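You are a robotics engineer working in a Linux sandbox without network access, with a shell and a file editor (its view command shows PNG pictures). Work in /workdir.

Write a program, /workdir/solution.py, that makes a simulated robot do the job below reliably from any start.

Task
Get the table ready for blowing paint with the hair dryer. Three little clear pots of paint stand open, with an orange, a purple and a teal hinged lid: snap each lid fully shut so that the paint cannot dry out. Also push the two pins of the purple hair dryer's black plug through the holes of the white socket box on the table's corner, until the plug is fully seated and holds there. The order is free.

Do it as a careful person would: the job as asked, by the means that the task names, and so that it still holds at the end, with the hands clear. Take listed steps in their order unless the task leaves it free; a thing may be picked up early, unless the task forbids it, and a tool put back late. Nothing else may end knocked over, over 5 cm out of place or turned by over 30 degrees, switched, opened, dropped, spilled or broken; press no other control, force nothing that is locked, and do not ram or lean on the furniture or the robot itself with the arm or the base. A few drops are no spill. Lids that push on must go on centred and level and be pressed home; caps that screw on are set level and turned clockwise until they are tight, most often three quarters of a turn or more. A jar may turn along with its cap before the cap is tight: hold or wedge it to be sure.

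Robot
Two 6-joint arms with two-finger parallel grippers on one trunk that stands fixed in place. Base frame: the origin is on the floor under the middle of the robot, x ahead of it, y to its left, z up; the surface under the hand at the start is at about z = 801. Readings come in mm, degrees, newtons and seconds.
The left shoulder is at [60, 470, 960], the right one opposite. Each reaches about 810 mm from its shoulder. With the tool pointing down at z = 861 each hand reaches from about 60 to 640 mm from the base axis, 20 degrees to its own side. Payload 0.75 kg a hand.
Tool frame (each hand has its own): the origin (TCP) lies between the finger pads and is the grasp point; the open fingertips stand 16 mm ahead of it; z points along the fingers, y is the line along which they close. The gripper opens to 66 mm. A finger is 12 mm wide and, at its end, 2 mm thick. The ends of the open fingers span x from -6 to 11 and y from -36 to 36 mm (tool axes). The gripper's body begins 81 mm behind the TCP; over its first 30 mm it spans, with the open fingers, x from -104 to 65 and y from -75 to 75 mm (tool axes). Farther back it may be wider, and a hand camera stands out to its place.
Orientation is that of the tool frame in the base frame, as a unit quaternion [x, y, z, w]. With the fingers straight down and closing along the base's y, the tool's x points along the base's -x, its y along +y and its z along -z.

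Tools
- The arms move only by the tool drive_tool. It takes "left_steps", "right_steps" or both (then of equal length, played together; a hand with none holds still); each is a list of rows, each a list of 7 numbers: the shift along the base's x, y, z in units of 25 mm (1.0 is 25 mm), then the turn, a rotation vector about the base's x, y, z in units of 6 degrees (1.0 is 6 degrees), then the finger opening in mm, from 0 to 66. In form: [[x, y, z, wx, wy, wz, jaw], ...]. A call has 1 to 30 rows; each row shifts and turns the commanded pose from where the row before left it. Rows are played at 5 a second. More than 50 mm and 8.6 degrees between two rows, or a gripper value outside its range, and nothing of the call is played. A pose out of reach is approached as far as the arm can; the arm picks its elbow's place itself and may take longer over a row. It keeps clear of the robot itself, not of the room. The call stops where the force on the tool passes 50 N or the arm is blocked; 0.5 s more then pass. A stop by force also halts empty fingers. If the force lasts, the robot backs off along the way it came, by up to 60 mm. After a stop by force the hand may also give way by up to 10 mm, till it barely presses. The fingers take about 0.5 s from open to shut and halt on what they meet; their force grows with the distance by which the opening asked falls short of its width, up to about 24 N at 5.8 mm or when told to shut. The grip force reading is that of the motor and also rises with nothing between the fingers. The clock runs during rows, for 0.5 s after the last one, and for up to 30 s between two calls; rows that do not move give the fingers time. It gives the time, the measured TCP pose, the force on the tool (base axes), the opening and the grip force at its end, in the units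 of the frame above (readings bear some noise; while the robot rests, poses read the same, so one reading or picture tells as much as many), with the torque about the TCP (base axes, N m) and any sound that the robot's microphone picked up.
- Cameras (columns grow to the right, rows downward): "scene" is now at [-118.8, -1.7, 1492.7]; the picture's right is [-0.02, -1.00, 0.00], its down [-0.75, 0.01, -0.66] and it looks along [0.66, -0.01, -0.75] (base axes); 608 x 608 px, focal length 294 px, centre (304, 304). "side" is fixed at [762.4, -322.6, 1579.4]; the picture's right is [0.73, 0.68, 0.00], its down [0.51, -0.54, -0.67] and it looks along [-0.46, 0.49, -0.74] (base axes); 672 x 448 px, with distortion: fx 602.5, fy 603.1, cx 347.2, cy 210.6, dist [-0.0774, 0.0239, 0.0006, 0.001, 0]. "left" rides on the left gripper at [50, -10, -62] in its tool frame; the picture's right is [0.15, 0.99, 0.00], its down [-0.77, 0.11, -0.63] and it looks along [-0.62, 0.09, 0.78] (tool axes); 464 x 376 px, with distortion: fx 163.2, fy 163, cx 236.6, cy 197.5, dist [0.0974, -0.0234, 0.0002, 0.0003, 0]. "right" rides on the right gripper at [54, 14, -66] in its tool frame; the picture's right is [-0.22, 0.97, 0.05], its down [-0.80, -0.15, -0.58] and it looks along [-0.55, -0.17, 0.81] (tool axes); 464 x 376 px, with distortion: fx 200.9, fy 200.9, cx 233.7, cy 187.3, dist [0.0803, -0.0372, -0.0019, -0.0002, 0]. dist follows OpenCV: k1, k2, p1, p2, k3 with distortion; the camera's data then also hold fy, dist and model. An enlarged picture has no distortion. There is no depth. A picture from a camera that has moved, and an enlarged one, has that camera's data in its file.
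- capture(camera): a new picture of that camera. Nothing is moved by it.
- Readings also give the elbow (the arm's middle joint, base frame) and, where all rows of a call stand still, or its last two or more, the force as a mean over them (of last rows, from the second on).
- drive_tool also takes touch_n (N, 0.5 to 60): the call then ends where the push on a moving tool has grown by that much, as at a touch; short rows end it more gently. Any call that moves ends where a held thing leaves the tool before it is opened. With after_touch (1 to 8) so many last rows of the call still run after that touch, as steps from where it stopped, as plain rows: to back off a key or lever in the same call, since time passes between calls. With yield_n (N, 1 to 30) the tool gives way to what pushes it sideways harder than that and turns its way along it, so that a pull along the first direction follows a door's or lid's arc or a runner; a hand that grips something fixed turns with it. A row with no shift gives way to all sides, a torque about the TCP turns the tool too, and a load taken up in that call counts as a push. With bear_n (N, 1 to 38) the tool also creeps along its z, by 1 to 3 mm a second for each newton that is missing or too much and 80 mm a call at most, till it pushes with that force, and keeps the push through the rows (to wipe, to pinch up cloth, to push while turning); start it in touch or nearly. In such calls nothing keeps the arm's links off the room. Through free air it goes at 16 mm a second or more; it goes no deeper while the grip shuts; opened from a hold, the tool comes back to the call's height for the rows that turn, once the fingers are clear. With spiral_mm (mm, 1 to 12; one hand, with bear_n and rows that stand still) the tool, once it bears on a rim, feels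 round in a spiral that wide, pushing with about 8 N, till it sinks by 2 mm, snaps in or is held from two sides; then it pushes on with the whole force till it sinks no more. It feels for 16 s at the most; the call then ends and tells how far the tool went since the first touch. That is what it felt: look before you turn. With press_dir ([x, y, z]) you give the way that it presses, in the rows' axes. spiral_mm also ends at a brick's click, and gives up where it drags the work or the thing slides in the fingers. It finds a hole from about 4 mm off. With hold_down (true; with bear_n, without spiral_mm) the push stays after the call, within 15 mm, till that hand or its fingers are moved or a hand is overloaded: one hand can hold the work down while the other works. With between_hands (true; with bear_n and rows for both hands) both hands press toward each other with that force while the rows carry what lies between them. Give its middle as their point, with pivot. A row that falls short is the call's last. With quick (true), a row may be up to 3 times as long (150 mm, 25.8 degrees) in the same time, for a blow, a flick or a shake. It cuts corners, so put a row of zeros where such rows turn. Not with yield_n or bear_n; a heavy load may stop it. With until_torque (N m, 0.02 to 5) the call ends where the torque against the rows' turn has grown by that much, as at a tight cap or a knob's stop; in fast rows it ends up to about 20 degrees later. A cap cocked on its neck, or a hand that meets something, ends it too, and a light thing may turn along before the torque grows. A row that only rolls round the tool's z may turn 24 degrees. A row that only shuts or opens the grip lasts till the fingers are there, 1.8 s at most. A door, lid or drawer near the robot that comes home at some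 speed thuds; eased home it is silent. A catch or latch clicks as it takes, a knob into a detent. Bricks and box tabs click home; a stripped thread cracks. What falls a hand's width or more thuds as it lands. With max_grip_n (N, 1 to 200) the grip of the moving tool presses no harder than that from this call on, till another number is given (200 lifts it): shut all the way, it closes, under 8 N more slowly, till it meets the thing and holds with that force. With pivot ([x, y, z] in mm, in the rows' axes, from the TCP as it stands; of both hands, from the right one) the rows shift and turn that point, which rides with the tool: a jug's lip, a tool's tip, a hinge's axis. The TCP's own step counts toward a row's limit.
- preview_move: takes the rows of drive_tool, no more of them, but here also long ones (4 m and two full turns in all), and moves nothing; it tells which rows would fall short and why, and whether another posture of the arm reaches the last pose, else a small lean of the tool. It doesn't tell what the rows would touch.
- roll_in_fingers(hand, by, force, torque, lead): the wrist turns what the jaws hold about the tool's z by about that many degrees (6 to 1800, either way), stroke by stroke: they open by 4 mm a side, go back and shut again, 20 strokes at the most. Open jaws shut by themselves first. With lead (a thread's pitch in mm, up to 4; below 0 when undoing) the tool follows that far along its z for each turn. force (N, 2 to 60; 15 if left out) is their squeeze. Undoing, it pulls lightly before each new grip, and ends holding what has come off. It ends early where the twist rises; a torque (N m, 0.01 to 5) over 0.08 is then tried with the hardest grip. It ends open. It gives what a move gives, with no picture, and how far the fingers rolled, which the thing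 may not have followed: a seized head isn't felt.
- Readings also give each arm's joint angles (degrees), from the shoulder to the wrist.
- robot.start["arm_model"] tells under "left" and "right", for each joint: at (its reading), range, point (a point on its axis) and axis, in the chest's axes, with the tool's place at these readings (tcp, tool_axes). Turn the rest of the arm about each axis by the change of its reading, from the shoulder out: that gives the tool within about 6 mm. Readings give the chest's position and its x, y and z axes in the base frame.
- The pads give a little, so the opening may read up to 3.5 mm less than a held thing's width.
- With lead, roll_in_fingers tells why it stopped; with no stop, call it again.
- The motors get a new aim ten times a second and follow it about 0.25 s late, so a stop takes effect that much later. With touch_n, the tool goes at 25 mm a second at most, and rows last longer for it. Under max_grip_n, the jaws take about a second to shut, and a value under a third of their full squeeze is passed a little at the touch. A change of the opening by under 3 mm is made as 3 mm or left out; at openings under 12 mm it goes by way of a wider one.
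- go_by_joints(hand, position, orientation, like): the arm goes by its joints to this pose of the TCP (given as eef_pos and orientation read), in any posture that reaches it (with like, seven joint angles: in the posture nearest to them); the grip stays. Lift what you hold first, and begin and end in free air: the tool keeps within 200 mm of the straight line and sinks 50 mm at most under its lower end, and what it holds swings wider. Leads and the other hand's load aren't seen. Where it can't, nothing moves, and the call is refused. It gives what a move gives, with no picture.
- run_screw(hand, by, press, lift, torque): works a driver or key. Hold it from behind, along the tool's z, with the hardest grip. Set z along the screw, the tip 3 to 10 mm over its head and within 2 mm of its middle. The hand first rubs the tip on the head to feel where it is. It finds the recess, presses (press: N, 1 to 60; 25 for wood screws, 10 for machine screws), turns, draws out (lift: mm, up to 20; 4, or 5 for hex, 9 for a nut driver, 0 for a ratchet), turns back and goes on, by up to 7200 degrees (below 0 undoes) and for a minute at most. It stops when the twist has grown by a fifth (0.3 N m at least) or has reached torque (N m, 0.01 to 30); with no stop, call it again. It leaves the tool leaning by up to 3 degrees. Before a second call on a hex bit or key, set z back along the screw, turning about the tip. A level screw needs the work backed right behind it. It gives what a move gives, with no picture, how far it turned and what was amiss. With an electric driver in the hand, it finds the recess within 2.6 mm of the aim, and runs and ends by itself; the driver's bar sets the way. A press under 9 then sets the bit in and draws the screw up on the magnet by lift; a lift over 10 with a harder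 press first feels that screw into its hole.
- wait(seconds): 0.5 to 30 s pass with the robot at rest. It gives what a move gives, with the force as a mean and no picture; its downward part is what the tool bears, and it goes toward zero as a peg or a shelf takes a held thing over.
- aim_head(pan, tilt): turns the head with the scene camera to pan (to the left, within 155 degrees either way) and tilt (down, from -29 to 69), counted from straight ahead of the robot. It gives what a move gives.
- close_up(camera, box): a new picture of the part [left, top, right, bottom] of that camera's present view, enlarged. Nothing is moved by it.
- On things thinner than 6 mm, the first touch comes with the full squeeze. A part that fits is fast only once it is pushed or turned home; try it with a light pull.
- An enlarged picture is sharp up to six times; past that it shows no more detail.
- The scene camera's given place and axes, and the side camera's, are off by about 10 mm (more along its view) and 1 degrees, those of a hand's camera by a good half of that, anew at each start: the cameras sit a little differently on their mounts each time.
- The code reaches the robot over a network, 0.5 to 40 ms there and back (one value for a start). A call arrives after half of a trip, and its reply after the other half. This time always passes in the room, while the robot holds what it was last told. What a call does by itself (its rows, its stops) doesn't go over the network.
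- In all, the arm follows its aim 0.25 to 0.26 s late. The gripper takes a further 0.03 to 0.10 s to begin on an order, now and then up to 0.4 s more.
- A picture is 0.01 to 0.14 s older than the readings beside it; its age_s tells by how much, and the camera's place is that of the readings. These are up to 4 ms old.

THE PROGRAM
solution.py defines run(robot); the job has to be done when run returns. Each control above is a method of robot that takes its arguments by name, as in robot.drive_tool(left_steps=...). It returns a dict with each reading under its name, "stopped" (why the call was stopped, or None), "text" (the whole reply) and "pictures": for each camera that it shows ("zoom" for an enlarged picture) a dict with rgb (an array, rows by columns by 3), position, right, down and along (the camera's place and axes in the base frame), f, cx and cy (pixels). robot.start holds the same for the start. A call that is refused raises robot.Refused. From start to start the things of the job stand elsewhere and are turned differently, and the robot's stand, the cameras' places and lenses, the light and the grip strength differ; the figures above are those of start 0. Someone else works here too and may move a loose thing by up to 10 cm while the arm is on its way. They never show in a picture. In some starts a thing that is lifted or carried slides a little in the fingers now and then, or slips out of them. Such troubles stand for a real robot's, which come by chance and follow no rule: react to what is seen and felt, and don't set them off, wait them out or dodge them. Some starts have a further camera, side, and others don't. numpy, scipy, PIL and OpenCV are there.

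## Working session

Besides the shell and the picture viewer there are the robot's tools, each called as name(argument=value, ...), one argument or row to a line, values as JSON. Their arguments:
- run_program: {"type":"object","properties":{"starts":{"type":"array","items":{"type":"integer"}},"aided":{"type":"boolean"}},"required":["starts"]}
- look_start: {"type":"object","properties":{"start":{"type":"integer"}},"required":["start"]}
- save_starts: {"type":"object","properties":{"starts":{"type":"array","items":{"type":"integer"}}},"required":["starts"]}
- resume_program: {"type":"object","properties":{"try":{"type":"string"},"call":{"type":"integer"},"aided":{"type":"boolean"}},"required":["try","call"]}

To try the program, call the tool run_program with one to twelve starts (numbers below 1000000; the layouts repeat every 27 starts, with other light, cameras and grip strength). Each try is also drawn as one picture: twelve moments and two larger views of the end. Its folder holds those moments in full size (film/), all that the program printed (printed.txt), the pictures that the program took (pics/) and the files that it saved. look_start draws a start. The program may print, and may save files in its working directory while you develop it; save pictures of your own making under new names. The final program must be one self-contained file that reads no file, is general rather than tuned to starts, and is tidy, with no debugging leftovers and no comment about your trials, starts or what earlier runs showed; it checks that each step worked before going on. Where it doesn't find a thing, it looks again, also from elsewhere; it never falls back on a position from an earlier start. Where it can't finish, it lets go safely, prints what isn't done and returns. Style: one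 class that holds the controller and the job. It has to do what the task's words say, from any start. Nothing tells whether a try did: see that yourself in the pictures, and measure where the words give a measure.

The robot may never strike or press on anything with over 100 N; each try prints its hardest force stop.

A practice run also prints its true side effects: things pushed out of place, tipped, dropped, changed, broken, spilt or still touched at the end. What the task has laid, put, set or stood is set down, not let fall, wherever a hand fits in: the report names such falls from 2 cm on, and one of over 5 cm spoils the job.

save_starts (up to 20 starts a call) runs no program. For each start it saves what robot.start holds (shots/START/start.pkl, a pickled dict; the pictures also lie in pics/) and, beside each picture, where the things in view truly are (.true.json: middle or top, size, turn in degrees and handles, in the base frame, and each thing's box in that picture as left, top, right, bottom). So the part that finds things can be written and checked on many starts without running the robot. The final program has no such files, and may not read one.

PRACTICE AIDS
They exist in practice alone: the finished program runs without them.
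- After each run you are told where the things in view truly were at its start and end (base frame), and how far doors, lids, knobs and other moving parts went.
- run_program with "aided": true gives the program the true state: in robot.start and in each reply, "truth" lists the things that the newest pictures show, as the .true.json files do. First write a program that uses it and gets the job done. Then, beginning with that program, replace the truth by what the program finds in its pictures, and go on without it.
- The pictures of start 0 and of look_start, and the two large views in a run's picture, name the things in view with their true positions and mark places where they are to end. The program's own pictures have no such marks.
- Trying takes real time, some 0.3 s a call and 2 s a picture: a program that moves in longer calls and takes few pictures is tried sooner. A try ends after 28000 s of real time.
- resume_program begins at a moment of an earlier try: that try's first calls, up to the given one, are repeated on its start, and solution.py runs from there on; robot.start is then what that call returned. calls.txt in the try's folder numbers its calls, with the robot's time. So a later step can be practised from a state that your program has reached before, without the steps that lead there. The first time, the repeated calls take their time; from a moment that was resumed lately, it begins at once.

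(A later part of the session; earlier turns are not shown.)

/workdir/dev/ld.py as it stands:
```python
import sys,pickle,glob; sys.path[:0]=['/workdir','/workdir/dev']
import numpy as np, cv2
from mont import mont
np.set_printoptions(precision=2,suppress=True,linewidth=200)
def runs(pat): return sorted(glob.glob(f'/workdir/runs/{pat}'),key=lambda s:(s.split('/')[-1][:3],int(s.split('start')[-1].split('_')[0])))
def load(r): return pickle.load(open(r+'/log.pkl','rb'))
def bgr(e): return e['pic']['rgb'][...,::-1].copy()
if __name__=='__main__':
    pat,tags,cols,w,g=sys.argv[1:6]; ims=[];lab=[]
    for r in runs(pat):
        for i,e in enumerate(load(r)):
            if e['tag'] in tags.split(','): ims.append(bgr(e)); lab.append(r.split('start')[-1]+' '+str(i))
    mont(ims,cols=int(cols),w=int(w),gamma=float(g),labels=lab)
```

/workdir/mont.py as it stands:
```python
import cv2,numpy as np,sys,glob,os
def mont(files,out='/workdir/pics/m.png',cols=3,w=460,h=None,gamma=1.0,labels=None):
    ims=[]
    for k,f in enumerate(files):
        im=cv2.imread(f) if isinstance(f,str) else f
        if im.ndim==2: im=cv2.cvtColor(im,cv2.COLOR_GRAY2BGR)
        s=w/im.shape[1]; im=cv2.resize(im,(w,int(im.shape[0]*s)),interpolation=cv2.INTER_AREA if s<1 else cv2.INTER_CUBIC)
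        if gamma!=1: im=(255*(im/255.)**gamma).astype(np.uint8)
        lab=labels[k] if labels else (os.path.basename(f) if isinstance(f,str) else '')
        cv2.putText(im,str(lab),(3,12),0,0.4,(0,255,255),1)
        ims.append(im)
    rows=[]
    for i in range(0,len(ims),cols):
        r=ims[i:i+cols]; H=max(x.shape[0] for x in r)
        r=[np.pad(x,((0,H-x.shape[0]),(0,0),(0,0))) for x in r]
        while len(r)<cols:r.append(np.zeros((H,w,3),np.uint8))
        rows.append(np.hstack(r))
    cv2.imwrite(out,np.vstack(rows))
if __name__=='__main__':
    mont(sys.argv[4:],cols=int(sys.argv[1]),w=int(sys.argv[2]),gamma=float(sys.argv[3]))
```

View /workdir/pics/m.png

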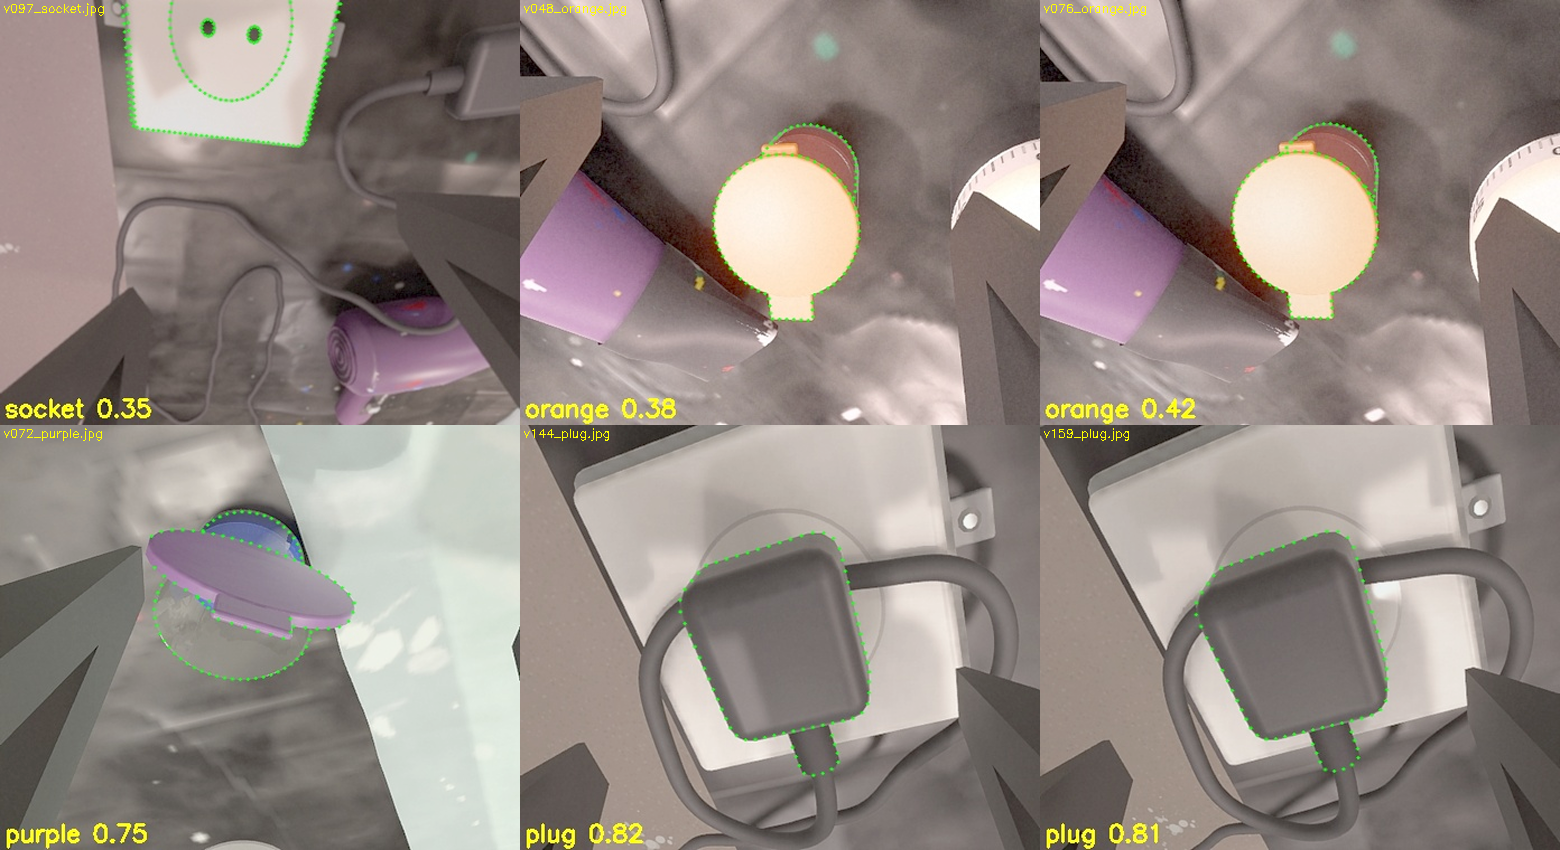

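```bash
cd /workdir && sed -n 100,442p dev/p1_vision.py; cat dev/p2_find.py; cat dev/lv.py
```

```text
    a = np.linspace(0, 2 * np.pi, count, endpoint=False)
    return np.stack([x + radius * np.cos(a), radius * np.sin(a), z + 0 * a], 1)


# Socket: origin between the holes, x along them, z up.
SOCKET_HEIGHT = 45
SOCKET_RING = solid(ring(24.8, count=80), look=LINE, opaque=False)
SOCKET_HOLES = [solid(ring(2.6, x), look=DARK, opaque=False) for x in (-9.5, 9.5)]
SOCKET_PLATE = block((-41.6, 41.6), (-41.6, 41.6), (-8, -0.3), 2, look=LIGHT, telling=True)
SOCKET_BOX = block((-44.4, 44.4), (-44.4, 44.4), (-SOCKET_HEIGHT, -5), 4)

# Plug: origin in the middle of its body, x along the pins' row, z up, the cord towards -y.
PLUG_HALF = np.array([18.0, 20.0, 12.0])
PIN_LENGTH = 19
PLUG_BODY = block(*[(-half, half) for half in PLUG_HALF], 5.3, telling=True)
PLUG_SHELL = solid(PLUG_BODY.corners, PLUG_BODY.radius)
PLUG_SLEEVE = solid(apply(shift(z=2.4) @ turn(x=90), [ring(5.5, z=z, count=16) for z in (20, 34.5)]))
PLUG_PINS = [solid([(x, 0, -12), (x, 0, -29)], 2, opaque=False) for x in (-9.5, 9.5)]

# Pot: origin in the middle of its rim, z up, the hinge towards -x. Lid: origin on the hinge.
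POT_HEIGHT = 40
HINGE = shift(-26.7, 0, 1)
POT_RIM = solid(ring(23.5), opaque=False)
POT_PAINT = solid([ring(18.5, z=-39), ring(19.6, z=-27.4)])
LID_DISC = solid([ring(24.9, 26.7, -0.2), ring(24.9, 26.7, 2.4)], telling=True)
LID_TAB = block((50, 59.8), (-7.5, 7.5), (0.4, 2.4), telling=True)

# Finger: tool axes, with y counted outwards from its pad.
FINGERTIP = np.array([3.5, 0.0, 16.0])
FINGERS, FINGER_ENDS = (
    {side: solid([(x + dx * back, side * (y + dy * back), 16 - back) for back in (0, length)
                  for x, dx in ((8.4, 0.22), (-1.35, -0.32))
                  for y, dy in ((0.1, 0.085), (1.5, 0.42))], look=DARK, telling=True)
     for side in (-1, 1)}
    for length in (62, 24))


def socket_parts(pose):
    return [(part, pose) for part in [SOCKET_PLATE, SOCKET_BOX, SOCKET_RING] + SOCKET_HOLES]


def plug_parts(pose):
    return [(part, pose) for part in [PLUG_BODY, PLUG_SLEEVE] + PLUG_PINS]


def distant_plug_parts(eye, pose):
    """The plug with the flat middle of that face of it which shows most to the eye."""
    toward = apply(inv(pose), eye) / PLUG_HALF
    axis = abs(toward).argmax()
    corners = np.sign(PLUG_BODY.corners) * (PLUG_HALF - 6)
    corners[:, axis] = np.sign(toward[axis]) * (PLUG_HALF[axis] + 0.3)
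    face = solid(corners, 1.0, opaque=False, telling=True)
    return [(part, pose) for part in (face, PLUG_SHELL, PLUG_SLEEVE)]


def lid_pose(pot, angle):
    return pot @ HINGE @ turn(y=-angle)


def pot_parts(pose, angle):
    lid = lid_pose(pose, angle)
    return [(LID_DISC, lid), (LID_TAB, lid), (POT_PAINT, pose), (POT_RIM, pose)]


def finger_parts(tool, opening, fingers=FINGERS):
    return [(part, tool @ shift(y=side * opening / 2)) for side, part in fingers.items()]


def lowest(parts):
    return min(apply(pose, part.corners)[:, 2].min() - part.radius for part, pose in parts)


def rim_of(part, eye, spacing):
    """Points along the outline that a solid shows to the eye, and the outline's direction there."""
    rays = part.corners - eye
    ahead = unit(rays.mean(0))
    across = unit(np.cross(ahead, np.eye(3)[np.argmin(abs(ahead))]))
    flat = rays @ np.stack([across, np.cross(ahead, across)], 1) / (rays @ ahead)[:, None]
    hull = part.corners[cv2.convexHull(flat.astype(np.float32), returnPoints=False).ravel()]
    if part.radius:
        after = unit(np.cross(np.roll(hull, -1, 0) - hull, hull - eye))
        before = np.roll(after, 1, 0)
        bulge = unit(before + after + np.cross(after - before, unit(hull - eye)))
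        arcs = unit(np.stack([before, before + bulge, bulge, bulge + after, after], 1))
        hull = (hull[:, None] + part.radius * arcs).reshape(-1, 3)
    sides = np.roll(hull, -1, 0) - hull
    lengths = norm(np.cross(sides, unit(hull - eye)), axis=1)
    ends = np.cumsum(lengths)
    count = max(12, int(ends[-1] / spacing))
    along = (np.arange(count) + 0.5) * ends[-1] / count
    i = np.searchsorted(ends, along)
    return hull[i] + sides[i] * (1 - (ends[i] - along) / lengths[i])[:, None], unit(sides[i])


def hidden_by(part, pose, eye, points, margin=0.0):
    """Tells for each point whether the solid, grown by the margin, lies between it and the eye."""
    back = inv(pose)
    normals, offsets = part.faces[:, :3], part.faces[:, 3] - part.radius - margin
    start, end = apply(back, eye) @ normals.T + offsets, apply(back, points) @ normals.T + offsets
    crossing = start / np.where(start == end, 1e-9, start - end)
    enter = np.where(start >= end, crossing, 0).max(1).clip(0)
    leave = np.where(start < end, crossing, 1).min(1).clip(None, 1)
    return enter < leave


# ---------------------------------------------------------------- pictures

def camera_pose(picture):
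    pose = shift(*picture["position"])
    axes = np.stack([picture[name] for name in ("right", "down", "along")], 1)
    pose[:3, :3] = Rotation.from_matrix(axes).as_matrix()
    return pose


def colour_cast(rgb):
    """The camera's tint, taken as half of the picture's, since the room has a tint of its own."""
    pixels = cv2.blur(rgb, (5, 5))[::4, ::4].reshape(-1, 3).astype(np.float32) + 1
    pixels = pixels[pixels.max(1) <= np.percentile(pixels.max(1), 70)]
    return np.sqrt(np.median(pixels / pixels.mean(1, keepdims=True), 0))


def make_view(picture, pose, cast=1.0, blockers=()):
    """An enlarged picture with its camera's pose and the solids that may stand in its way."""
    rgb = picture["rgb"]
    smooth = cv2.GaussianBlur(rgb.astype(np.float32), (0, 0), 1.0)
    soft = np.log(smooth + 25)
    grain = np.median(abs(np.diff(soft[::3], 2, axis=1)))
    hsv = cv2.cvtColor(smooth / cast / 255, cv2.COLOR_RGB2HSV)
    return SimpleNamespace(rgb=rgb, hsv=hsv, soft=soft, grain=grain,
                           faint=np.hypot(0.015, 4 * grain), f=picture["f"],
                           centre=np.array([picture["cx"], picture["cy"]]) - 0.5,
                           pose=pose, eye=pose[:3, 3], blockers=list(blockers))


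def project(view, points):
    local = (np.asarray(points, float) - view.eye) @ view.pose[:3, :3]
    return view.centre + view.f * local[..., :2] / np.maximum(local[..., 2:], 1.0)


def sight(view, pixels):
    """The rays through pixels, one unit deep."""
    flat = (np.asarray(pixels, float) - view.centre) / view.f
    return flat @ view.pose[:3, :2].T + view.pose[:3, 2]


def on_level(view, pixels, z):
    rays = sight(view, pixels)
    return view.eye + rays * (z - view.eye[2]) / rays[..., 2:]


def pixels_per_mm(view, point):
    return view.f / ((point - view.eye) @ view.pose[:3, 2])


def in_frame(view, pixels):
    return ((pixels > 3) & (pixels < np.array(view.rgb.shape[1::-1]) - 4)).all(-1)


def sample(image, pixels):
    grid = pixels.reshape(len(pixels), -1, 2).astype(np.float32)
    values = cv2.remap(image, grid, None, cv2.INTER_LINEAR, borderMode=cv2.BORDER_REPLICATE)
    return values.reshape(pixels.shape[:-1] + image.shape[2:])


def outline(view, parts, spacing=1.5):
    """The unhidden outline points of placed solids, with their pixels and outward normals."""
    columns = []
    for index, (part, pose) in enumerate(parts):
        local, way = rim_of(part, apply(inv(pose), view.eye), spacing)
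        columns.append((local, apply(pose, local), apply(pose, local + 0.1 * way),
                        np.full(len(local), index), np.full(len(local), part.look)))
    local, points, onward, owner, look = map(np.concatenate, zip(*columns))
    shown = np.ones(len(points), bool)
    for index, (part, pose) in enumerate(parts):
        if part.faces is not None:
            shown &= (owner == index) | ~hidden_by(part, pose, view.eye, points, 0.2)
    for part, pose in view.blockers:
        shown &= ~hidden_by(part, pose, view.eye, points, 0.8)
    pixels = project(view, points)
    normals = unit(project(view, onward) - pixels)[:, ::-1] * [1, -1]
    return SimpleNamespace(local=local[shown], pixels=pixels[shown], normals=normals[shown],
                           owner=owner[shown], look=look[shown])


def sharpness_filters(across, along=0):
    """An odd and an even filter that answer to steps and thin lines, but not to smooth shading."""
    bell = np.exp(-0.5 * (across / 1.9) ** 2 - 0.5 * (along / 3) ** 2)
    odd, even = bell * np.sin(0.9 * across), bell * np.cos(0.9 * across)
    odd -= across * bell * (odd * across).sum() / (bell * across ** 2).sum()
    even -= bell * even.sum() / bell.sum()
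    return 6.4 * odd / bell.sum(), 3.1 * even / bell.sum()


def edges_near(view, line, reach):
    """For each outline point, the offsets along its normal of the best edges and their strength."""
    steps = np.arange(-reach - 6, reach + 7.0)
    pixels = line.pixels[:, None] + steps[:, None] * line.normals[:, None]
    sideways = line.normals[:, None, ::-1] * [1, -1]
    colour = np.mean([sample(view.soft, pixels + k * sideways) for k in np.linspace(-4, 4, 6)], 0)
    grey = colour.mean(-1)
    slope = correlate1d(grey, [-0.5, 0, 0.5], 1)
    kernels = sharpness_filters(np.arange(-5, 6.0))
    sharp = np.sqrt(sum(correlate1d(colour, kernel, 1) ** 2 for kernel in kernels).mean(-1))
    response = np.choose(line.look[:, None],
                         [sharp, slope, -slope, correlate1d(grey, [0.5, 0, -1, 0, 0.5], 1)])
    a, b, c = response[:, 5:-7], response[:, 6:-6], response[:, 7:-5]
    peaks = np.where((b > a) & (b >= c) & in_frame(view, pixels[:, 6:-6]), b.clip(0), 0)
    offsets = steps[6:-6] + (0.5 * (a - c) / np.minimum(a + c - 2 * b, -1e-9)).clip(-1, 1)
    best = np.argsort(-peaks, 1)[:, :5]
    power = np.take_along_axis(peaks, best, 1) ** 2
    return np.take_along_axis(offsets, best, 1), power / (power + view.faint ** 2)


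def fit(view, parts_of, guess, spread, extra=(), reach_mm=3.0):
    """Moves a model until its outline lies on the picture's edges.

    parts_of(pose, *extra) gives the model's solids. spread tells how far the guess may be off:
    three shifts, three turns, then the extra values. The score is the share of the unhidden
    outline that lies on an edge.
    """
    def parts_at(change):
        return parts_of(nudged(guess, change), *(np.array(extra) + change[6:]))

    change, prior = np.zeros(len(spread)), np.diag(1 / np.square(spread, dtype=float))
    score, certainty = 0.0, prior
    widest = np.clip(reach_mm * pixels_per_mm(view, guess[:3, 3]), 5, 30)
    for reach in np.geomspace(widest, 3, 4).round():
        line = outline(view, parts_at(change))
        count = in_frame(view, line.pixels).sum()
        if count < 12:
            score = 0.0
            break
        slopes = []
        for step in np.eye(len(change)):
            poses = np.array([pose for _, pose in parts_at(change + 0.02 * step)])[line.owner]
            moved = np.einsum("nij,nj->ni", poses[:, :3, :3], line.local) + poses[:, :3, 3]
            slopes.append(((project(view, moved) - line.pixels) * line.normals).sum(1) / 0.02)
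        slopes = np.stack(slopes, 1)
        offsets, strength = edges_near(view, line, reach)
        step = np.zeros(len(change))
        for width in np.geomspace(reach / 2, max(reach / 6, 1.0), 8):
            misses = offsets - (slopes @ step)[:, None]
            belief = strength * np.exp(-0.5 * (misses / width) ** 2)
            total = belief.sum(1)
            weighted = slopes.T * total / (total + 0.2) / (2 * width) ** 2
            miss = (belief * misses).sum(1) / (total + 1e-12)
            certainty = weighted @ slopes + prior
            step += np.linalg.solve(certainty, weighted @ miss - prior @ (change + step))
        change += step
        score = belief.max(1).sum() / max(count, 0.7 * len(line.pixels), 30)
    return SimpleNamespace(pose=nudged(guess, change), extra=np.array(extra) + change[6:],
                           score=score, doubt=np.sqrt(np.diag(inv(certainty))))


def edge_maps(view, cell):
    """For 12 directions, how sharp an edge runs through or beside each cell of the picture."""
    xs, ys = np.meshgrid(np.arange(-7, 8), np.arange(-7, 8))
    grey, maps = view.soft.mean(-1), []
    for angle in np.arange(12) * np.pi / 12:
        c, s = np.cos(angle), np.sin(angle)
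        kernels = sharpness_filters(xs * c + ys * s, ys * c - xs * s)
        maps.append(sum(cv2.filter2D(grey, -1, kernel) ** 2 for kernel in kernels))
    maps = np.array(maps)
    strongest = maps.max(0) + 1e-12
    maps = (maps / strongest) ** 2 * strongest / (strongest + view.faint ** 2)
    disc = cv2.getStructuringElement(cv2.MORPH_ELLIPSE, (cell | 1, cell | 1))
    return np.array([cv2.GaussianBlur(cv2.dilate(m, disc), (0, 0), 0.5 * cell)[::cell, ::cell]
                     for m in maps.astype(np.float32)])


def inner_pixels(view, parts):
    """Pixels spread over the unhidden inside of the telling solids."""
    points = []
    for part, pose in parts:
        if part.telling:
            middle = part.corners.mean(0)
            rim = rim_of(part, apply(inv(pose), view.eye), 6.0)[0] - middle
            points.append(apply(pose, middle + np.concatenate([0.45 * rim[::2], 0.8 * rim])))
    points = np.concatenate(points)
    for blocker, place in view.blockers:
        points = points[~hidden_by(blocker, place, view.eye, points, 0.8)]
    return project(view, points)


def search(view, parts_of, maps, cell, guesses, radius):
    """Slides each guess, a pose and its extra values, across the picture by up to the radius.

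    Returns the moved guesses, first those with most edges under their outline and most of the
    right surface inside it.
    """
    span = int(radius * pixels_per_mm(view, guesses[0][0][:3, 3]).clip(0.1, 20) / cell) + 1
    size = 2 * span + 1
    windows = sliding_window_view(np.pad(maps, ((0, 0), (size, size), (size, size))),
                                  (size, size), (1, 2))

    def total(layer, pixels):
        cells = np.round(pixels / cell).astype(int) + size - span
        cells = cells.clip(0, np.array(windows.shape[2:0:-1]) - 1)
        return windows[layer, cells[:, 1], cells[:, 0]].sum(0)

    ranked = []
    for pose, *extra in guesses:
        parts = parts_of(pose, *extra)
        line, inside = outline(view, parts, 3.0), inner_pixels(view, parts)
        if len(line.pixels) < 12 or len(inside) < 5:
            continue
        ways = np.round(heading(line.normals.T) / 15).astype(int) % 12
        votes = total(ways, line.pixels) / (len(ways) + 8) * total(12, inside) / len(inside)
        row, column = np.unravel_index(votes.argmax(), votes.shape)
        pixel = project(view, pose[:3, 3]) + cell * (np.array([column, row]) - span)
        point = view.eye + sight(view, pixel) * view.f / pixels_per_mm(view, pose[:3, 3])
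        ranked.append((votes.max(), (placed(pose, point), *extra)))
    return [guess for _, guess in sorted(ranked, key=lambda entry: -entry[0])]


def locate(view, parts_of, surface, guesses, radius, spread):
    """Fits the likeliest guesses, then guesses scattered round the best fits while that helps.

    surface tells for each pixel how well it matches the thing's surface.
    """
    scale = np.median([pixels_per_mm(view, guess[0][:3, 3]) for guess in guesses])
    cell = round(np.clip(1.3 * scale, 2, 12))
    maps = np.concatenate([edge_maps(view, cell), surface[None, ::cell, ::cell]])
    fits, scatter = [], np.random.default_rng(0)
    for _ in range(4):
        before = best_of(fits).score
        for pose, *extra in search(view, parts_of, maps, cell, guesses, radius)[:14]:
            found = fit(view, parts_of, pose, spread, extra)
            inside = inner_pixels(view, parts_of(found.pose, *found.extra))
            if len(inside) >= 5:
                found.score *= (sample(surface, inside) * in_frame(view, inside)).mean()
                fits.append(found)
        if best_of(fits).score < before + 0.03 or not 0.2 < best_of(fits).score < 0.75:
            break
        guesses = [(nudged(found.pose, change), *(found.extra + change[6:]))
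                   for found in sorted(fits, key=lambda found: -found.score)[:6]
                   for change in scatter.normal(0, spread, (25, len(spread))) * 0.7]
        radius = min(radius, 12)
    return best_of(fits)


def best_of(fits):
    return max(fits, key=lambda found: found.score, default=SimpleNamespace(score=0.0, pose=np.eye(4)))


# ---------------------------------------------------------------- finding things

# The lids' lowest hue, highest hue and least saturation.
LID_HUES = {"orange": (16, 50, 0.3), "teal": (158, 205, 0.22), "purple": (248, 325, 0.15)}


def ramp(value, zero, one):
    return np.clip((value - zero) / (one - zero), 0, 1).astype(np.float32)


def coloured(view, hues=(0, 360, 0.22)):
    """For each pixel, how surely it has a clear colour within these hues."""
    hue, saturation, value = cv2.split(view.hsv)
    low, high, palest = hues
    half = (high - low) / 2
    return (ramp(abs(wrap(hue - low - half)), half + 8, half) * ramp(saturation / palest, 0.55, 1)
            * ramp(saturation * value, 0.02, 0.045))


def white(view, dimmest=0.6):
    _, saturation, value = cv2.split(view.hsv)
    return ramp(saturation, 0.3, 0.2) * ramp(value / np.percentile(value, 99.5), dimmest - 0.25, dimmest)


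def plain_grey(view):
    """For each pixel, how surely it lies on a smooth surface that has no colour and is not white."""
    _, saturation, value = cv2.split(view.hsv)
    grey = view.soft.mean(-1)
    detail = cv2.GaussianBlur(abs(grey - cv2.GaussianBlur(grey, (0, 0), 2.0)), (0, 0), 2.0)
    return (ramp(saturation * value / (value + 0.1), 0.25, 0.15) * ramp(detail, 0.08, 0.03)
            * ramp(value, 1.1, 0.7))


def even_grey(view):
    """Like plain_grey, but favours spots whose brightness varies by no more than the grain."""
    slopes = np.gradient(cv2.GaussianBlur(view.soft.mean(-1), (0, 0), 2.0))
    rough = np.sqrt(cv2.GaussianBlur(slopes[0] ** 2 + slopes[1] ** 2, (0, 0), 3.0))
    even = ramp(cv2.erode(rough, np.ones((13, 13))) / (view.grain + 0.001), 1.1, 0.5)
    return plain_grey(view) * (0.4 + 0.6 * even)


def blobs(view, mask, z):
    """The patches of a mask, each with its points on the level z and its area in mm^2."""
    count, labels = cv2.connectedComponents(mask.astype(np.uint8))
    rows, columns = np.nonzero(labels)
    points, owner = on_level(view, np.stack([columns, rows], 1), z), labels[rows, columns]
    patches = []
    for label in range(1, count):
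        own = points[owner == label]
        middle = own.mean(0)
        patches.append(SimpleNamespace(points=own, middle=middle,
                                       area=len(own) / pixels_per_mm(view, middle) ** 2))
    return patches


def upright(points, yaws):
    return [shift(*point) @ turn(z=yaw) for point in points for yaw in yaws]


def along_sight(view, point, steps):
    """The point, moved away from the camera by each of the steps."""
    return [point + step * unit(point - view.eye) for step in steps]


def poses_near(view, pose, radius):
    """The pose, a little nearer and farther and a little turned."""
    steps = np.linspace(-0.6, 0.6, 5 if radius > 20 else 3) * radius
    return [placed(turn(z=yaw) @ pose, point)
            for point in along_sight(view, pose[:3, 3], steps) for yaw in (-6, 0, 6)]


def find_fingers(view, opening):
    """Fits the fingertips in a view whose pose is given in tool axes."""
    value = view.hsv[..., 2]
    dark = ramp(value / np.percentile(value, 90), 0.9, 0.6)
    guesses = [(shift(*point),) for point in along_sight(view, np.zeros(3), range(-15, 16, 3))]
    return locate(view, lambda tool: finger_parts(tool, opening, FINGER_ENDS), dark, guesses, 18,
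                  [6, 6, 6, 0.5, 0.5, 0.5])


def holes_shown(view, socket):
    """For each of the socket's holes, how much darker it is than the plate all round it."""
    def grey(radius, x):
        return sample(view.soft, project(view, apply(socket, ring(radius, x)))).mean(-1)

    return [np.percentile(grey(4.8, x), 10) - np.median(grey(1.2, x)) for x in (-9.5, 9.5)]


def find_socket(view, poses, radius, lean):
    spread = [10, 10, 10, lean, lean, 8]
    found = locate(view, socket_parts, white(view), [(pose,) for pose in poses], radius, spread)
    crosswise = found.pose @ turn(z=90)
    if min(holes_shown(view, crosswise)) > max(0.15, *holes_shown(view, found.pose)):
        found.pose = fit(view, socket_parts, crosswise, spread).pose
    return found


def find_pot(view, colour, guesses, radius, lean):
    return locate(view, pot_parts, coloured(view, LID_HUES[colour]), guesses, radius,
                  [10, 10, 10, lean, lean, 10, 10])


def find_plug(view, poses, radius, distant=False):
    parts_of = partial(distant_plug_parts, view.eye) if distant else plug_parts
    material = even_grey(view) if distant else plain_grey(view)
    return locate(view, parts_of, material, [(pose,) for pose in poses], radius,
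                  [8, 8, 8, 5, 5, 10])
"logged views of shim runs"
from ld import *
import time
exec(open('/workdir/dev/p1_vision.py').read()+open('/workdir/dev/p2_find.py').read())
def views(pat,name,cams):
    for r in runs(pat):
        for e in load(r)[1]:
            if e['name']==name and e['cam'] in cams: e['run']=r.split('/')[-1]; yield e
def mk(e): return make_view(dict(rgb=cv2.imdecode(e['png'],1),f=e['f'],cx=e['centre'][0]+.5,cy=e['centre'][1]+.5),e['pose'],e['cast'],e['blockers'])
def draw(v,parts,im=None,col=(0,255,0),gamma=0.6,sp=2.5):
    if im is None: im=(255*(v.rgb[...,::-1]/255.)**gamma).astype(np.uint8).copy()
    if parts:
      for p in outline(v,parts,sp).pixels:
        if np.abs(p).max()<5000: cv2.circle(im,(int(p[0]*16),int(p[1]*16)),14,col,-1,cv2.LINE_AA,4)
    return im
def crop(im,v,p,r=50):
    c=project(v,p); h=int(r*pixels_per_mm(v,p)); return cv2.getRectSubPix(im,(2*h,2*h),tuple(map(float,c.clip(0,np.array(im.shape[1::-1])-1))))
```

```bash
cd /workdir; ls runs/018_start17/ | sed -n '1,200p' | tr '\n' ' '; grep -v follow runs/018_start17/dbg.txt | awk -F'[# ]' '$2>=96 && $2<=160' | cut -c1-170; cd runs/018_start17; python ../../mont.py 4 400 0.8 v096_socket.jpg v10[0-9]_plug.jpg v11[0-9]_plug.jpg v12[0-9]_plug.jpg v130_socket.jpg
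```

```text
calls.txt dbg.txt film film.png log.pkl pics printed.txt solution.py v002_fingers.jpg v004_fingers.jpg v006_socket.jpg v007_socket.jpg v008_orange.jpg v009_orange.jpg v010_orange.jpg v011_teal.jpg v012_purple.jpg v013_purple.jpg v016_teal.jpg v018_teal.jpg v025_teal.jpg v039_teal.jpg v042_orange.jpg v044_orange.jpg v050_orange.jpg v065_orange.jpg v067_purple.jpg v069_purple.jpg v077_purple.jpg v092_purple.jpg v096_socket.jpg v098_socket.jpg v100_socket.jpg v101_plug.jpg v106_plug.jpg v108_plug.jpg v114_plug.jpg v118_plug.jpg v120_plug.jpg v123_plug.jpg v124_socket.jpg v129_plug.jpg v130_socket.jpg v143_socket.jpg v144_plug.jpg v158_socket.jpg v159_plug.jpg v162_orange.jpg v163_orange.jpg v164_orange.jpg v165_orange.jpg v166_orange.jpg v167_teal.jpg v168_purple.jpg v169_purple.jpg v171_socket.jpg v172_plug.jpg v183_socket.jpg v184_plug.jpg v187_orange.jpg v188_orange.jpg v189_orange.jpg v190_teal.jpg v191_purple.jpg v192_purple.jpg v195_socket.jpg v196_plug.jpg v208_socket.jpg v209_plug.jpg v212_orange.jpg v213_orange.jpg v214_orange.jpg v215_teal.jpg v216_purple.jpg v217_purple.jpg v220_socket.jpg v221_plug.jpg v233_socket.jpg v234_plug.jpg v237_orange.jpg v238_orange.jpg v239_orange.jpg v240_orange.jpg v241_teal.jpg v242_purple.jpg v243_purple.jpg v245_socket.jpg v246_plug.jpg v258_socket.jpg v259_plug.jpg v262_orange.jpg v263_orange.jpg v264_orange.jpg v265_orange.jpg v266_teal.jpg v267_purple.jpg v268_purple.jpg v271_socket.jpg v272_plug.jpg v284_socket.jpg v285_plug.jpg v288_orange.jpg v289_orange.jpg v290_orange.jpg v291_orange.jpg v292_orange.jpg v293_teal.jpg v294_purple.jpg v295_purple.jpg v298_socket.jpg v299_plug.jpg v309_socket.jpg v310_plug.jpg v313_orange.jpg v314_orange.jpg v315_orange.jpg v316_orange.jpg v317_orange.jpg v318_teal.jpg v319_purple.jpg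 v320_purple.jpg #96 socket right 0.81 [ 385.5 -205.7  855.3] yaw 93.1 tilt 3.8 [] ERR [ -0.5 -12.7   2.3] [-2.8  2.7 -1.9] 0 0.5s
#98 socket right 0.87 [ 399.6 -190.   860.1] yaw 93.0 tilt 0.9 [] ERR [13.6  3.   7.1] [-0.2 -0.9 -2. ] 0 0.4s
#100 socket scene 0.70 [ 370.6 -204.2  847.2] yaw 94.3 tilt 0.8 [] ERR [-15.4 -11.2  -5.8] [ 0.1  0.8 -0.7] 0 1.1s
#101 plug scene 0.56 [ 586.  -130.5  843.8] yaw -55.0 tilt 13.0 [] ERR [16.   3.5  5.3] [ 8.5  9.9 -1.6] 3 1.8s
#106 plug right 0.75 [ 582.8 -128.2  835.7] yaw -54.7 tilt 2.7 [] ERR [12.8  5.8 -2.8] [-2.5 -0.9 -1.7] 3 0.7s
#108 plug right 0.74 [ 581.8 -127.9  839.3] yaw -54.0 tilt 1.3 [] ERR [11.8  6.1  0.8] [-0.8  1.  -1. ] 3 0.8s
#114 plug right 0.71 [ 580.8 -128.4  840. ] yaw -54.2 tilt 1.7 [] ERR [10.8  5.6  1.5] [-1.5  0.8 -1.2] 3 0.6s
#118 plug right 0.75 [ 581.3 -128.2  841.1] yaw -53.7 tilt 1.2 [] ERR [11.3  6.8  2.6] [-0.1  1.2 -0.7] 3 0.3s
#118    held [ 1.8 -0.4  9.8] [ 20.8   3.4 178.4] open 35.2
#120 plug right 0.78 [ 583.7 -127.5  912.1] yaw -53.8 tilt 3.8 [] ERR [10.7  5.5  2.6] [ 2.8 -2.5 -0.8] 2 0.3s
#120    held [ 1.6 -0.5 10. ] [ 20.3   3.9 178.5] open 35.2
#123 plug right 0.73 [ 396.1 -190.   909.3] yaw 92.5 tilt 2.1 [] ERR [9.1 3.  1.8] [ 1.4 -1.6 -1.5] 3 0.8s
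#123    held [ 1.9 -0.5  9.7] [ -22.4   -2.1 -177.8] open 35.2
#124 socket right 0.57 [ 397.7 -191.6  856.5] yaw 94.0 tilt 1.9 [] ERR [11.7  1.4  3.5] [-1.7 -0.9 -1. ] 0 0.8s
#129 plug right 0.79 [ 395.6 -189.7  892.5] yaw 94.5 tilt 2.6 [] ERR [9.6 3.3 2. ] [-2.4  1.  -0.5] 0 0.3s
#129    held [ 1.5 -0.5 10.2] [ -20.4   -3.2 -178.7] open 35.2
#130 socket right 0.45 [ 398.  -190.8  856.4] yaw 93.8 tilt 1.6 [] ERR [12.   2.2  3.4] [-1.3 -1.  -1.1] 0 0.8s
#134    insert_plug push 0.0 miss [-1.4  0.9  1.1] F [1.6 2.7 9. ] lean 12 depth 9.8 
#135    insert_plug push 5 miss [-1.4  1.2  2.1] F [ 4.3  3.9 15.8] lean 12 depth 16.8 
#136    insert_plug push 15 miss [-1.   1.2  0.1] F [ 3.1  5.8 23. ] lean 12 depth 18.9 
#137    insert_plug push 25 miss [-0.3  1.3 -3.1] F [ 6.7 10.3 31.5] lean 12 depth 22.1 
#138    insert_plug push 0.0 miss [-0.3  0.1 -0.2] F [ 9.8  6.1 10.3] lean 12 depth 22.3 
#143 socket right 0.73 [ 397.6 -190.2  858. ] yaw 93.7 tilt 0.2 [] ERR [11.6  2.8  5. ] [-0.1 -0.1 -1.3] 0 0.9s
#144 plug right 0.82 [ 398.6 -190.1  871.6] yaw 94.4 tilt 1.4 [] ERR [11.6  2.9  1.1] [ 1.3 -0.4 -0.6] 1 0.3s
#144    gap 1.7
#147    press push 4 miss [-0.6 -0.5 -3.3] F [-1.4  0.   9. ] lean 1  
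#148    press push 4 miss [-0.2 -0.4  1. ] F [-1.5  0.1 15.1] lean 0  
#149    press push 13 miss [ 0.5 -0.8  0.4] F [11.8  9.2 30.2] lean 0  
#150    press push 22 miss [ 0.4 -1.   1.2] F [12.3 10.2 38.4] lean 0  
#151    press push 30 miss [ 0.3 -1.   1.2] F [ 0.8  2.4 38.7] lean 0  
#152    press push 45 miss [ 0.  -1.7  0.4] F [ 0.8  0.4 49.6] lean 0  
#153    !! drive_tool stopped in row 2 (right hand): the force on the tool passed its limit at 50 N (the readings are from after the stop); the commanded pose is now the 
#158 socket right 0.70 [ 397.6 -189.4  857.8] yaw 94.2 tilt 0.3 [] ERR [11.6  3.6  4.8] [-0.2 -0.2 -0.8] 0 0.8s
#159 plug right 0.81 [ 398.3 -190.1  872.6] yaw 94.3 tilt 2.6 [] ERR [12.3  2.9  1.1] [ 2.6 -0.5 -0.7] 1 0.3s
#159    gap 3.2
#159 >> Trouble in seating the plug: the plug is not fully seated.
```

View /workdir/pics/m.png

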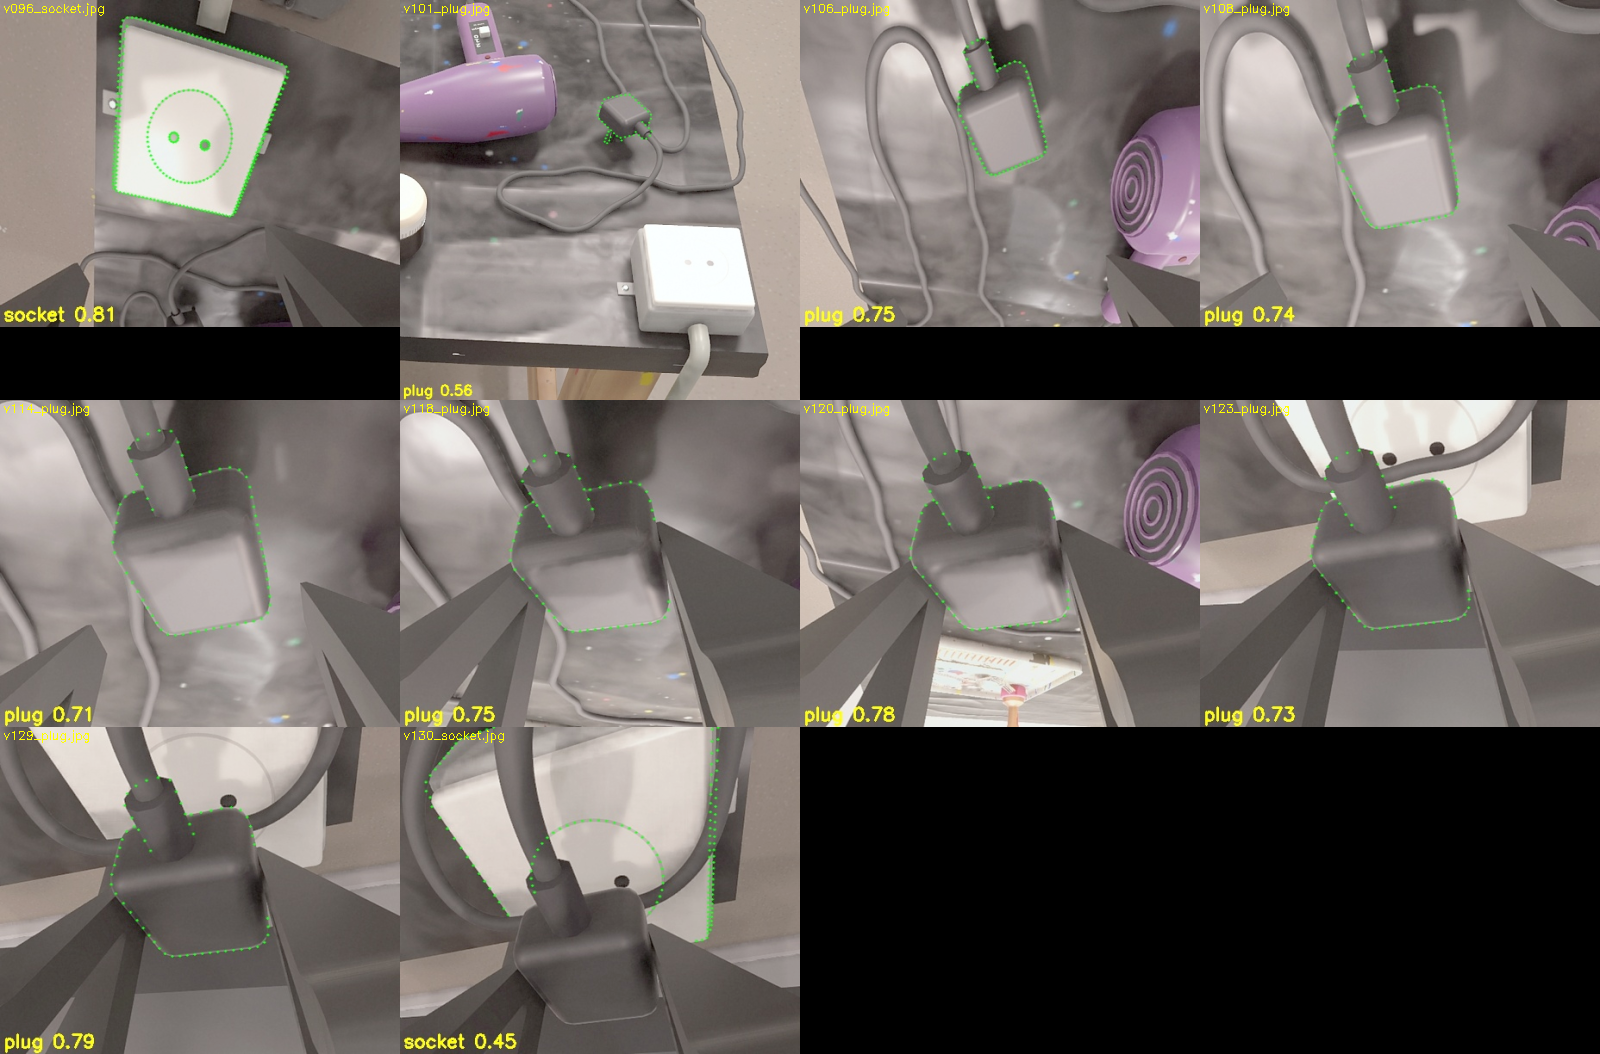

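```bash
cd /workdir; awk -F'[# ]' '$2>=112 && $2<=150 || $2>=204 && $2<=222' runs/018_start8/dbg.txt | grep -v "follow" | cut -c1-150; awk -F'[# ]' '$2>=96 && $2<=132' runs/018_start16/dbg.txt | grep -v "follow" | cut -c1-130; cd runs/018_start8; python ../../mont.py 3 520 0.8 $(ls v12*_socket.jpg | head -2) $(ls v12*_plug.jpg | tail -1)
```

```text
#115 plug right 0.72 [ 467.7 -144.3  822.7] yaw 138.8 tilt 1.3 [] ERR [10.7 -2.3  1.2] [ 1.1 -0.7  3.8] 1 0.7s
#120 plug right 0.77 [ 469.5 -144.6  823.5] yaw 139.0 tilt 2.1 [] ERR [10.5 -2.6  1. ] [ 1.3 -1.6  4. ] 1 0.3s
#120    held [ 6.5 -0.5 10.8] [ 0.3 -0.  -0.4] open 35.0
#123 plug right 0.82 [ 469.6 -144.8  893.3] yaw 139.5 tilt 1.6 [] ERR [ 9.6 -2.8  1.8] [ 1.6 -0.4  4.5] 1 0.4s
#123    held [ 6.7 -0.4 10.4] [-0.8  0.7 -1. ] open 35.0
#127 plug right 0.72 [ 398.7 -286.3  890.1] yaw 91.7 tilt 1.4 [] ERR [ 8.7 -3.3 -0.4] [-0.8 -1.1  3.8] 1 0.7s
#127    held [ 6.4 -0.5 11.5] [ 0.3  0.  -0.8] open 35.0
#128 socket right 0.70 [ 395.8 -287.4  839. ] yaw 91.9 tilt 0.5 [] ERR [ 8.8 -3.4  3. ] [-0.  -0.5  3.9] 0 0.8s
#133 plug right 0.77 [ 394.  -287.9  877.6] yaw 91.1 tilt 2.9 [] ERR [ 8.  -3.9 -0.9] [-0.1  2.9  3.1] 1 0.3s
#133    held [ 6.4 -0.5 11.3] [ 0.6  3.3 -0.5] open 35.0
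#134 socket right 0.65 [ 399.7 -287.3  838.2] yaw 91.8 tilt 1.0 [] ERR [12.7 -3.3  2.2] [ 0.2 -1.   3.8] 0 0.8s
#139    insert_plug push 0.0 miss [1.7 0.3 8.2] F [ 3.   2.1 18.7] lean 5 depth 2.9 
#140    insert_plug push 0.0 miss [-0.5 -0.6 -1.3] F [-1.4 -1.5 -9.3] lean 5 depth -9.8 
#141 plug right 0.77 [ 399.5 -288.4  874.2] yaw 91.3 tilt 3.2 [] ERR [ 6.5 -4.4 -5.3] [ 0.5 -3.1  3.3] 4 0.3s
#141    held [ 6.4 -0.5 11.3] [ 0.4  1.3 -0.7] open 35.0
#142 socket right 0.65 [ 393.  -288.9  833. ] yaw 90.9 tilt 1.0 [] ERR [ 6.  -4.9 -3. ] [-0.8 -0.6  2.9] 0 0.8s
#147 plug right 0.75 [ 393.  -288.5  875.7] yaw 89.6 tilt 0.4 [] ERR [ 6.  -4.5 -2.8] [-0.3 -0.3  1.6] 1 0.7s
#147    held [ 6.4 -0.5 11.3] [ 0.2  1.5 -0.7] open 35.0
#148 socket right 0.67 [ 398.9 -287.3  835.9] yaw 90.1 tilt 1.5 [] ERR [11.9 -3.3 -0.1] [-0.4 -1.5  2.1] 0 0.8s
#205 plug right 0.76 [ 463.2 -152.2  887.1] yaw 136.9 tilt 0.5 [] ERR [ 7.2 -2.2 -4.4] [ 0.3 -0.4  0.9] 2 0.3s
#205    held [ 5.3 -0.2  8.2] [ 0.8  2.  -0.4] open 35.0
#208 plug right 0.72 [ 392.4 -288.5  881.6] yaw 88.5 tilt 0.3 [] ERR [ 6.4 -2.5 -4.9] [ 0.1 -0.3  0.5] 1 0.7s
#208    held [ 4.6 -0.4  9.8] [ 0.3  1.4 -0.5] open 35.0
#209 socket right 0.62 [ 392.3 -286.   833.9] yaw 88.4 tilt 0.6 [] ERR [ 5.3 -2.  -2.1] [-0.5  0.3  0.4] 0 0.8s
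#214 plug right 0.77 [ 391.2 -286.2  872.6] yaw 88.5 tilt 0.8 [] ERR [ 6.2 -2.2 -3.9] [-0.8  0.1  0.5] 2 0.7s
#214    held [ 4.8 -0.4  9.8] [ 0.5  0.7 -0.6] open 35.0
#215 socket right 0.65 [ 392.6 -285.8  834.4] yaw 88.3 tilt 0.5 [] ERR [ 5.6 -1.8 -1.6] [-0.4  0.2  0.3] 0 0.8s
#218    insert_plug push 0.0 miss [ 1.3 -0.5  2.5] F [ 3.9 -1.9 10.3] lean 1 depth 8.5 
#219    insert_plug push 5 miss [ 1.3 -0.9  3.8] F [ 6.2  1.3 13.4] lean 1 depth 15.2 
#220    insert_plug push 15 miss [ 1.4 -1.   2.6] F [ 7.   1.4 21.7] lean 1 depth 16.4 
#221    !! drive_tool None ['heard: snap']
#221    insert_plug push 25 miss [ 1.4 -1.4 -2.3] F [ 5.3  0.5 21.4] lean 1 depth 21.3 
#222    insert_plug push 0.0 miss [-0.1  0.3 -0.1] F [0.4 1.4 4.9] lean 1 depth 21.4 
#99    press push 4 miss [-2.1  1.1 -3.7] F [-11.5   4.7   4.8] lean 21  
#100    press push 4 miss [-1.7  0.6  0.9] F [-1.   0.6  8.3] lean 21  
#101    press push 13 miss [-2.4  1.2  0.5] F [-15.5   6.6  13.3] lean 21  
#102    press push 22 miss [-3.2  1.6  0.7] F [-2.3  0.9 23.4] lean 20  
#103    press push 30 miss [-4.6  2.4  1.3] F [-27.4  11.8  28.3] lean 20  
#104    !! drive_tool stopped in row 2 (left hand): the force on the tool passed its limit at 50 N (the readings are from after th
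#107 purple left 0.74 [634.9 196.7 854. ] yaw -25.5 tilt 1.7 [4.8] ERR [12.8  7.2  9. ] [0.1 1.7 0.1] 3.9 0.9s
#112    press push 4 miss [-1.   0.5 -4.1] F [19.3 -8.7 12. ] lean 22  
#113    press push 4 miss [ 0.  -0.1  1. ] F [15.3 -9.1 13.7] lean 22  
#114    press push 13 miss [-0.8  0.9  0.9] F [10.9 -6.2 18.5] lean 22  
#115    press push 22 miss [-2.1  1.3  0.8] F [16.8 -7.5 28.3] lean 21  
#116    press push 30 miss [-4.5  2.4  0.8] F [-19.6   9.9  31.3] lean 20  
#117    !! drive_tool stopped in row 3 (left hand): the force on the tool passed its limit at 50 N (the readings are from after th
#120 purple left 0.79 [632.1 196.8 853.9] yaw -24.9 tilt 1.6 [5.1] ERR [13.8  7.   8.9] [ 0.2  1.6 -0.1] 3.9 0.5s
#125    press push 4 miss [-2.  -0.  -4.7] F [-13.7   6.9   3.6] lean 21  
#126    press push 4 miss [-1.  -0.7  0.4] F [13.5 -6.1 12.2] lean 22  
#127    press push 13 miss [-1.4 -0.1  0.9] F [ 5.3 -3.2 18.9] lean 22  
#128    press push 22 miss [-2.   0.3  0.8] F [20.3 -9.3 29.3] lean 21  
#129    press push 30 miss [-4.2  1.2  1.1] F [-20.5   9.3  30.9] lean 21  
#130    !! drive_tool stopped in row 3 (left hand): the force on the tool passed its limit at 50 N (the readings are from after th
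#131    !! drive_tool None ['heard: click']
```

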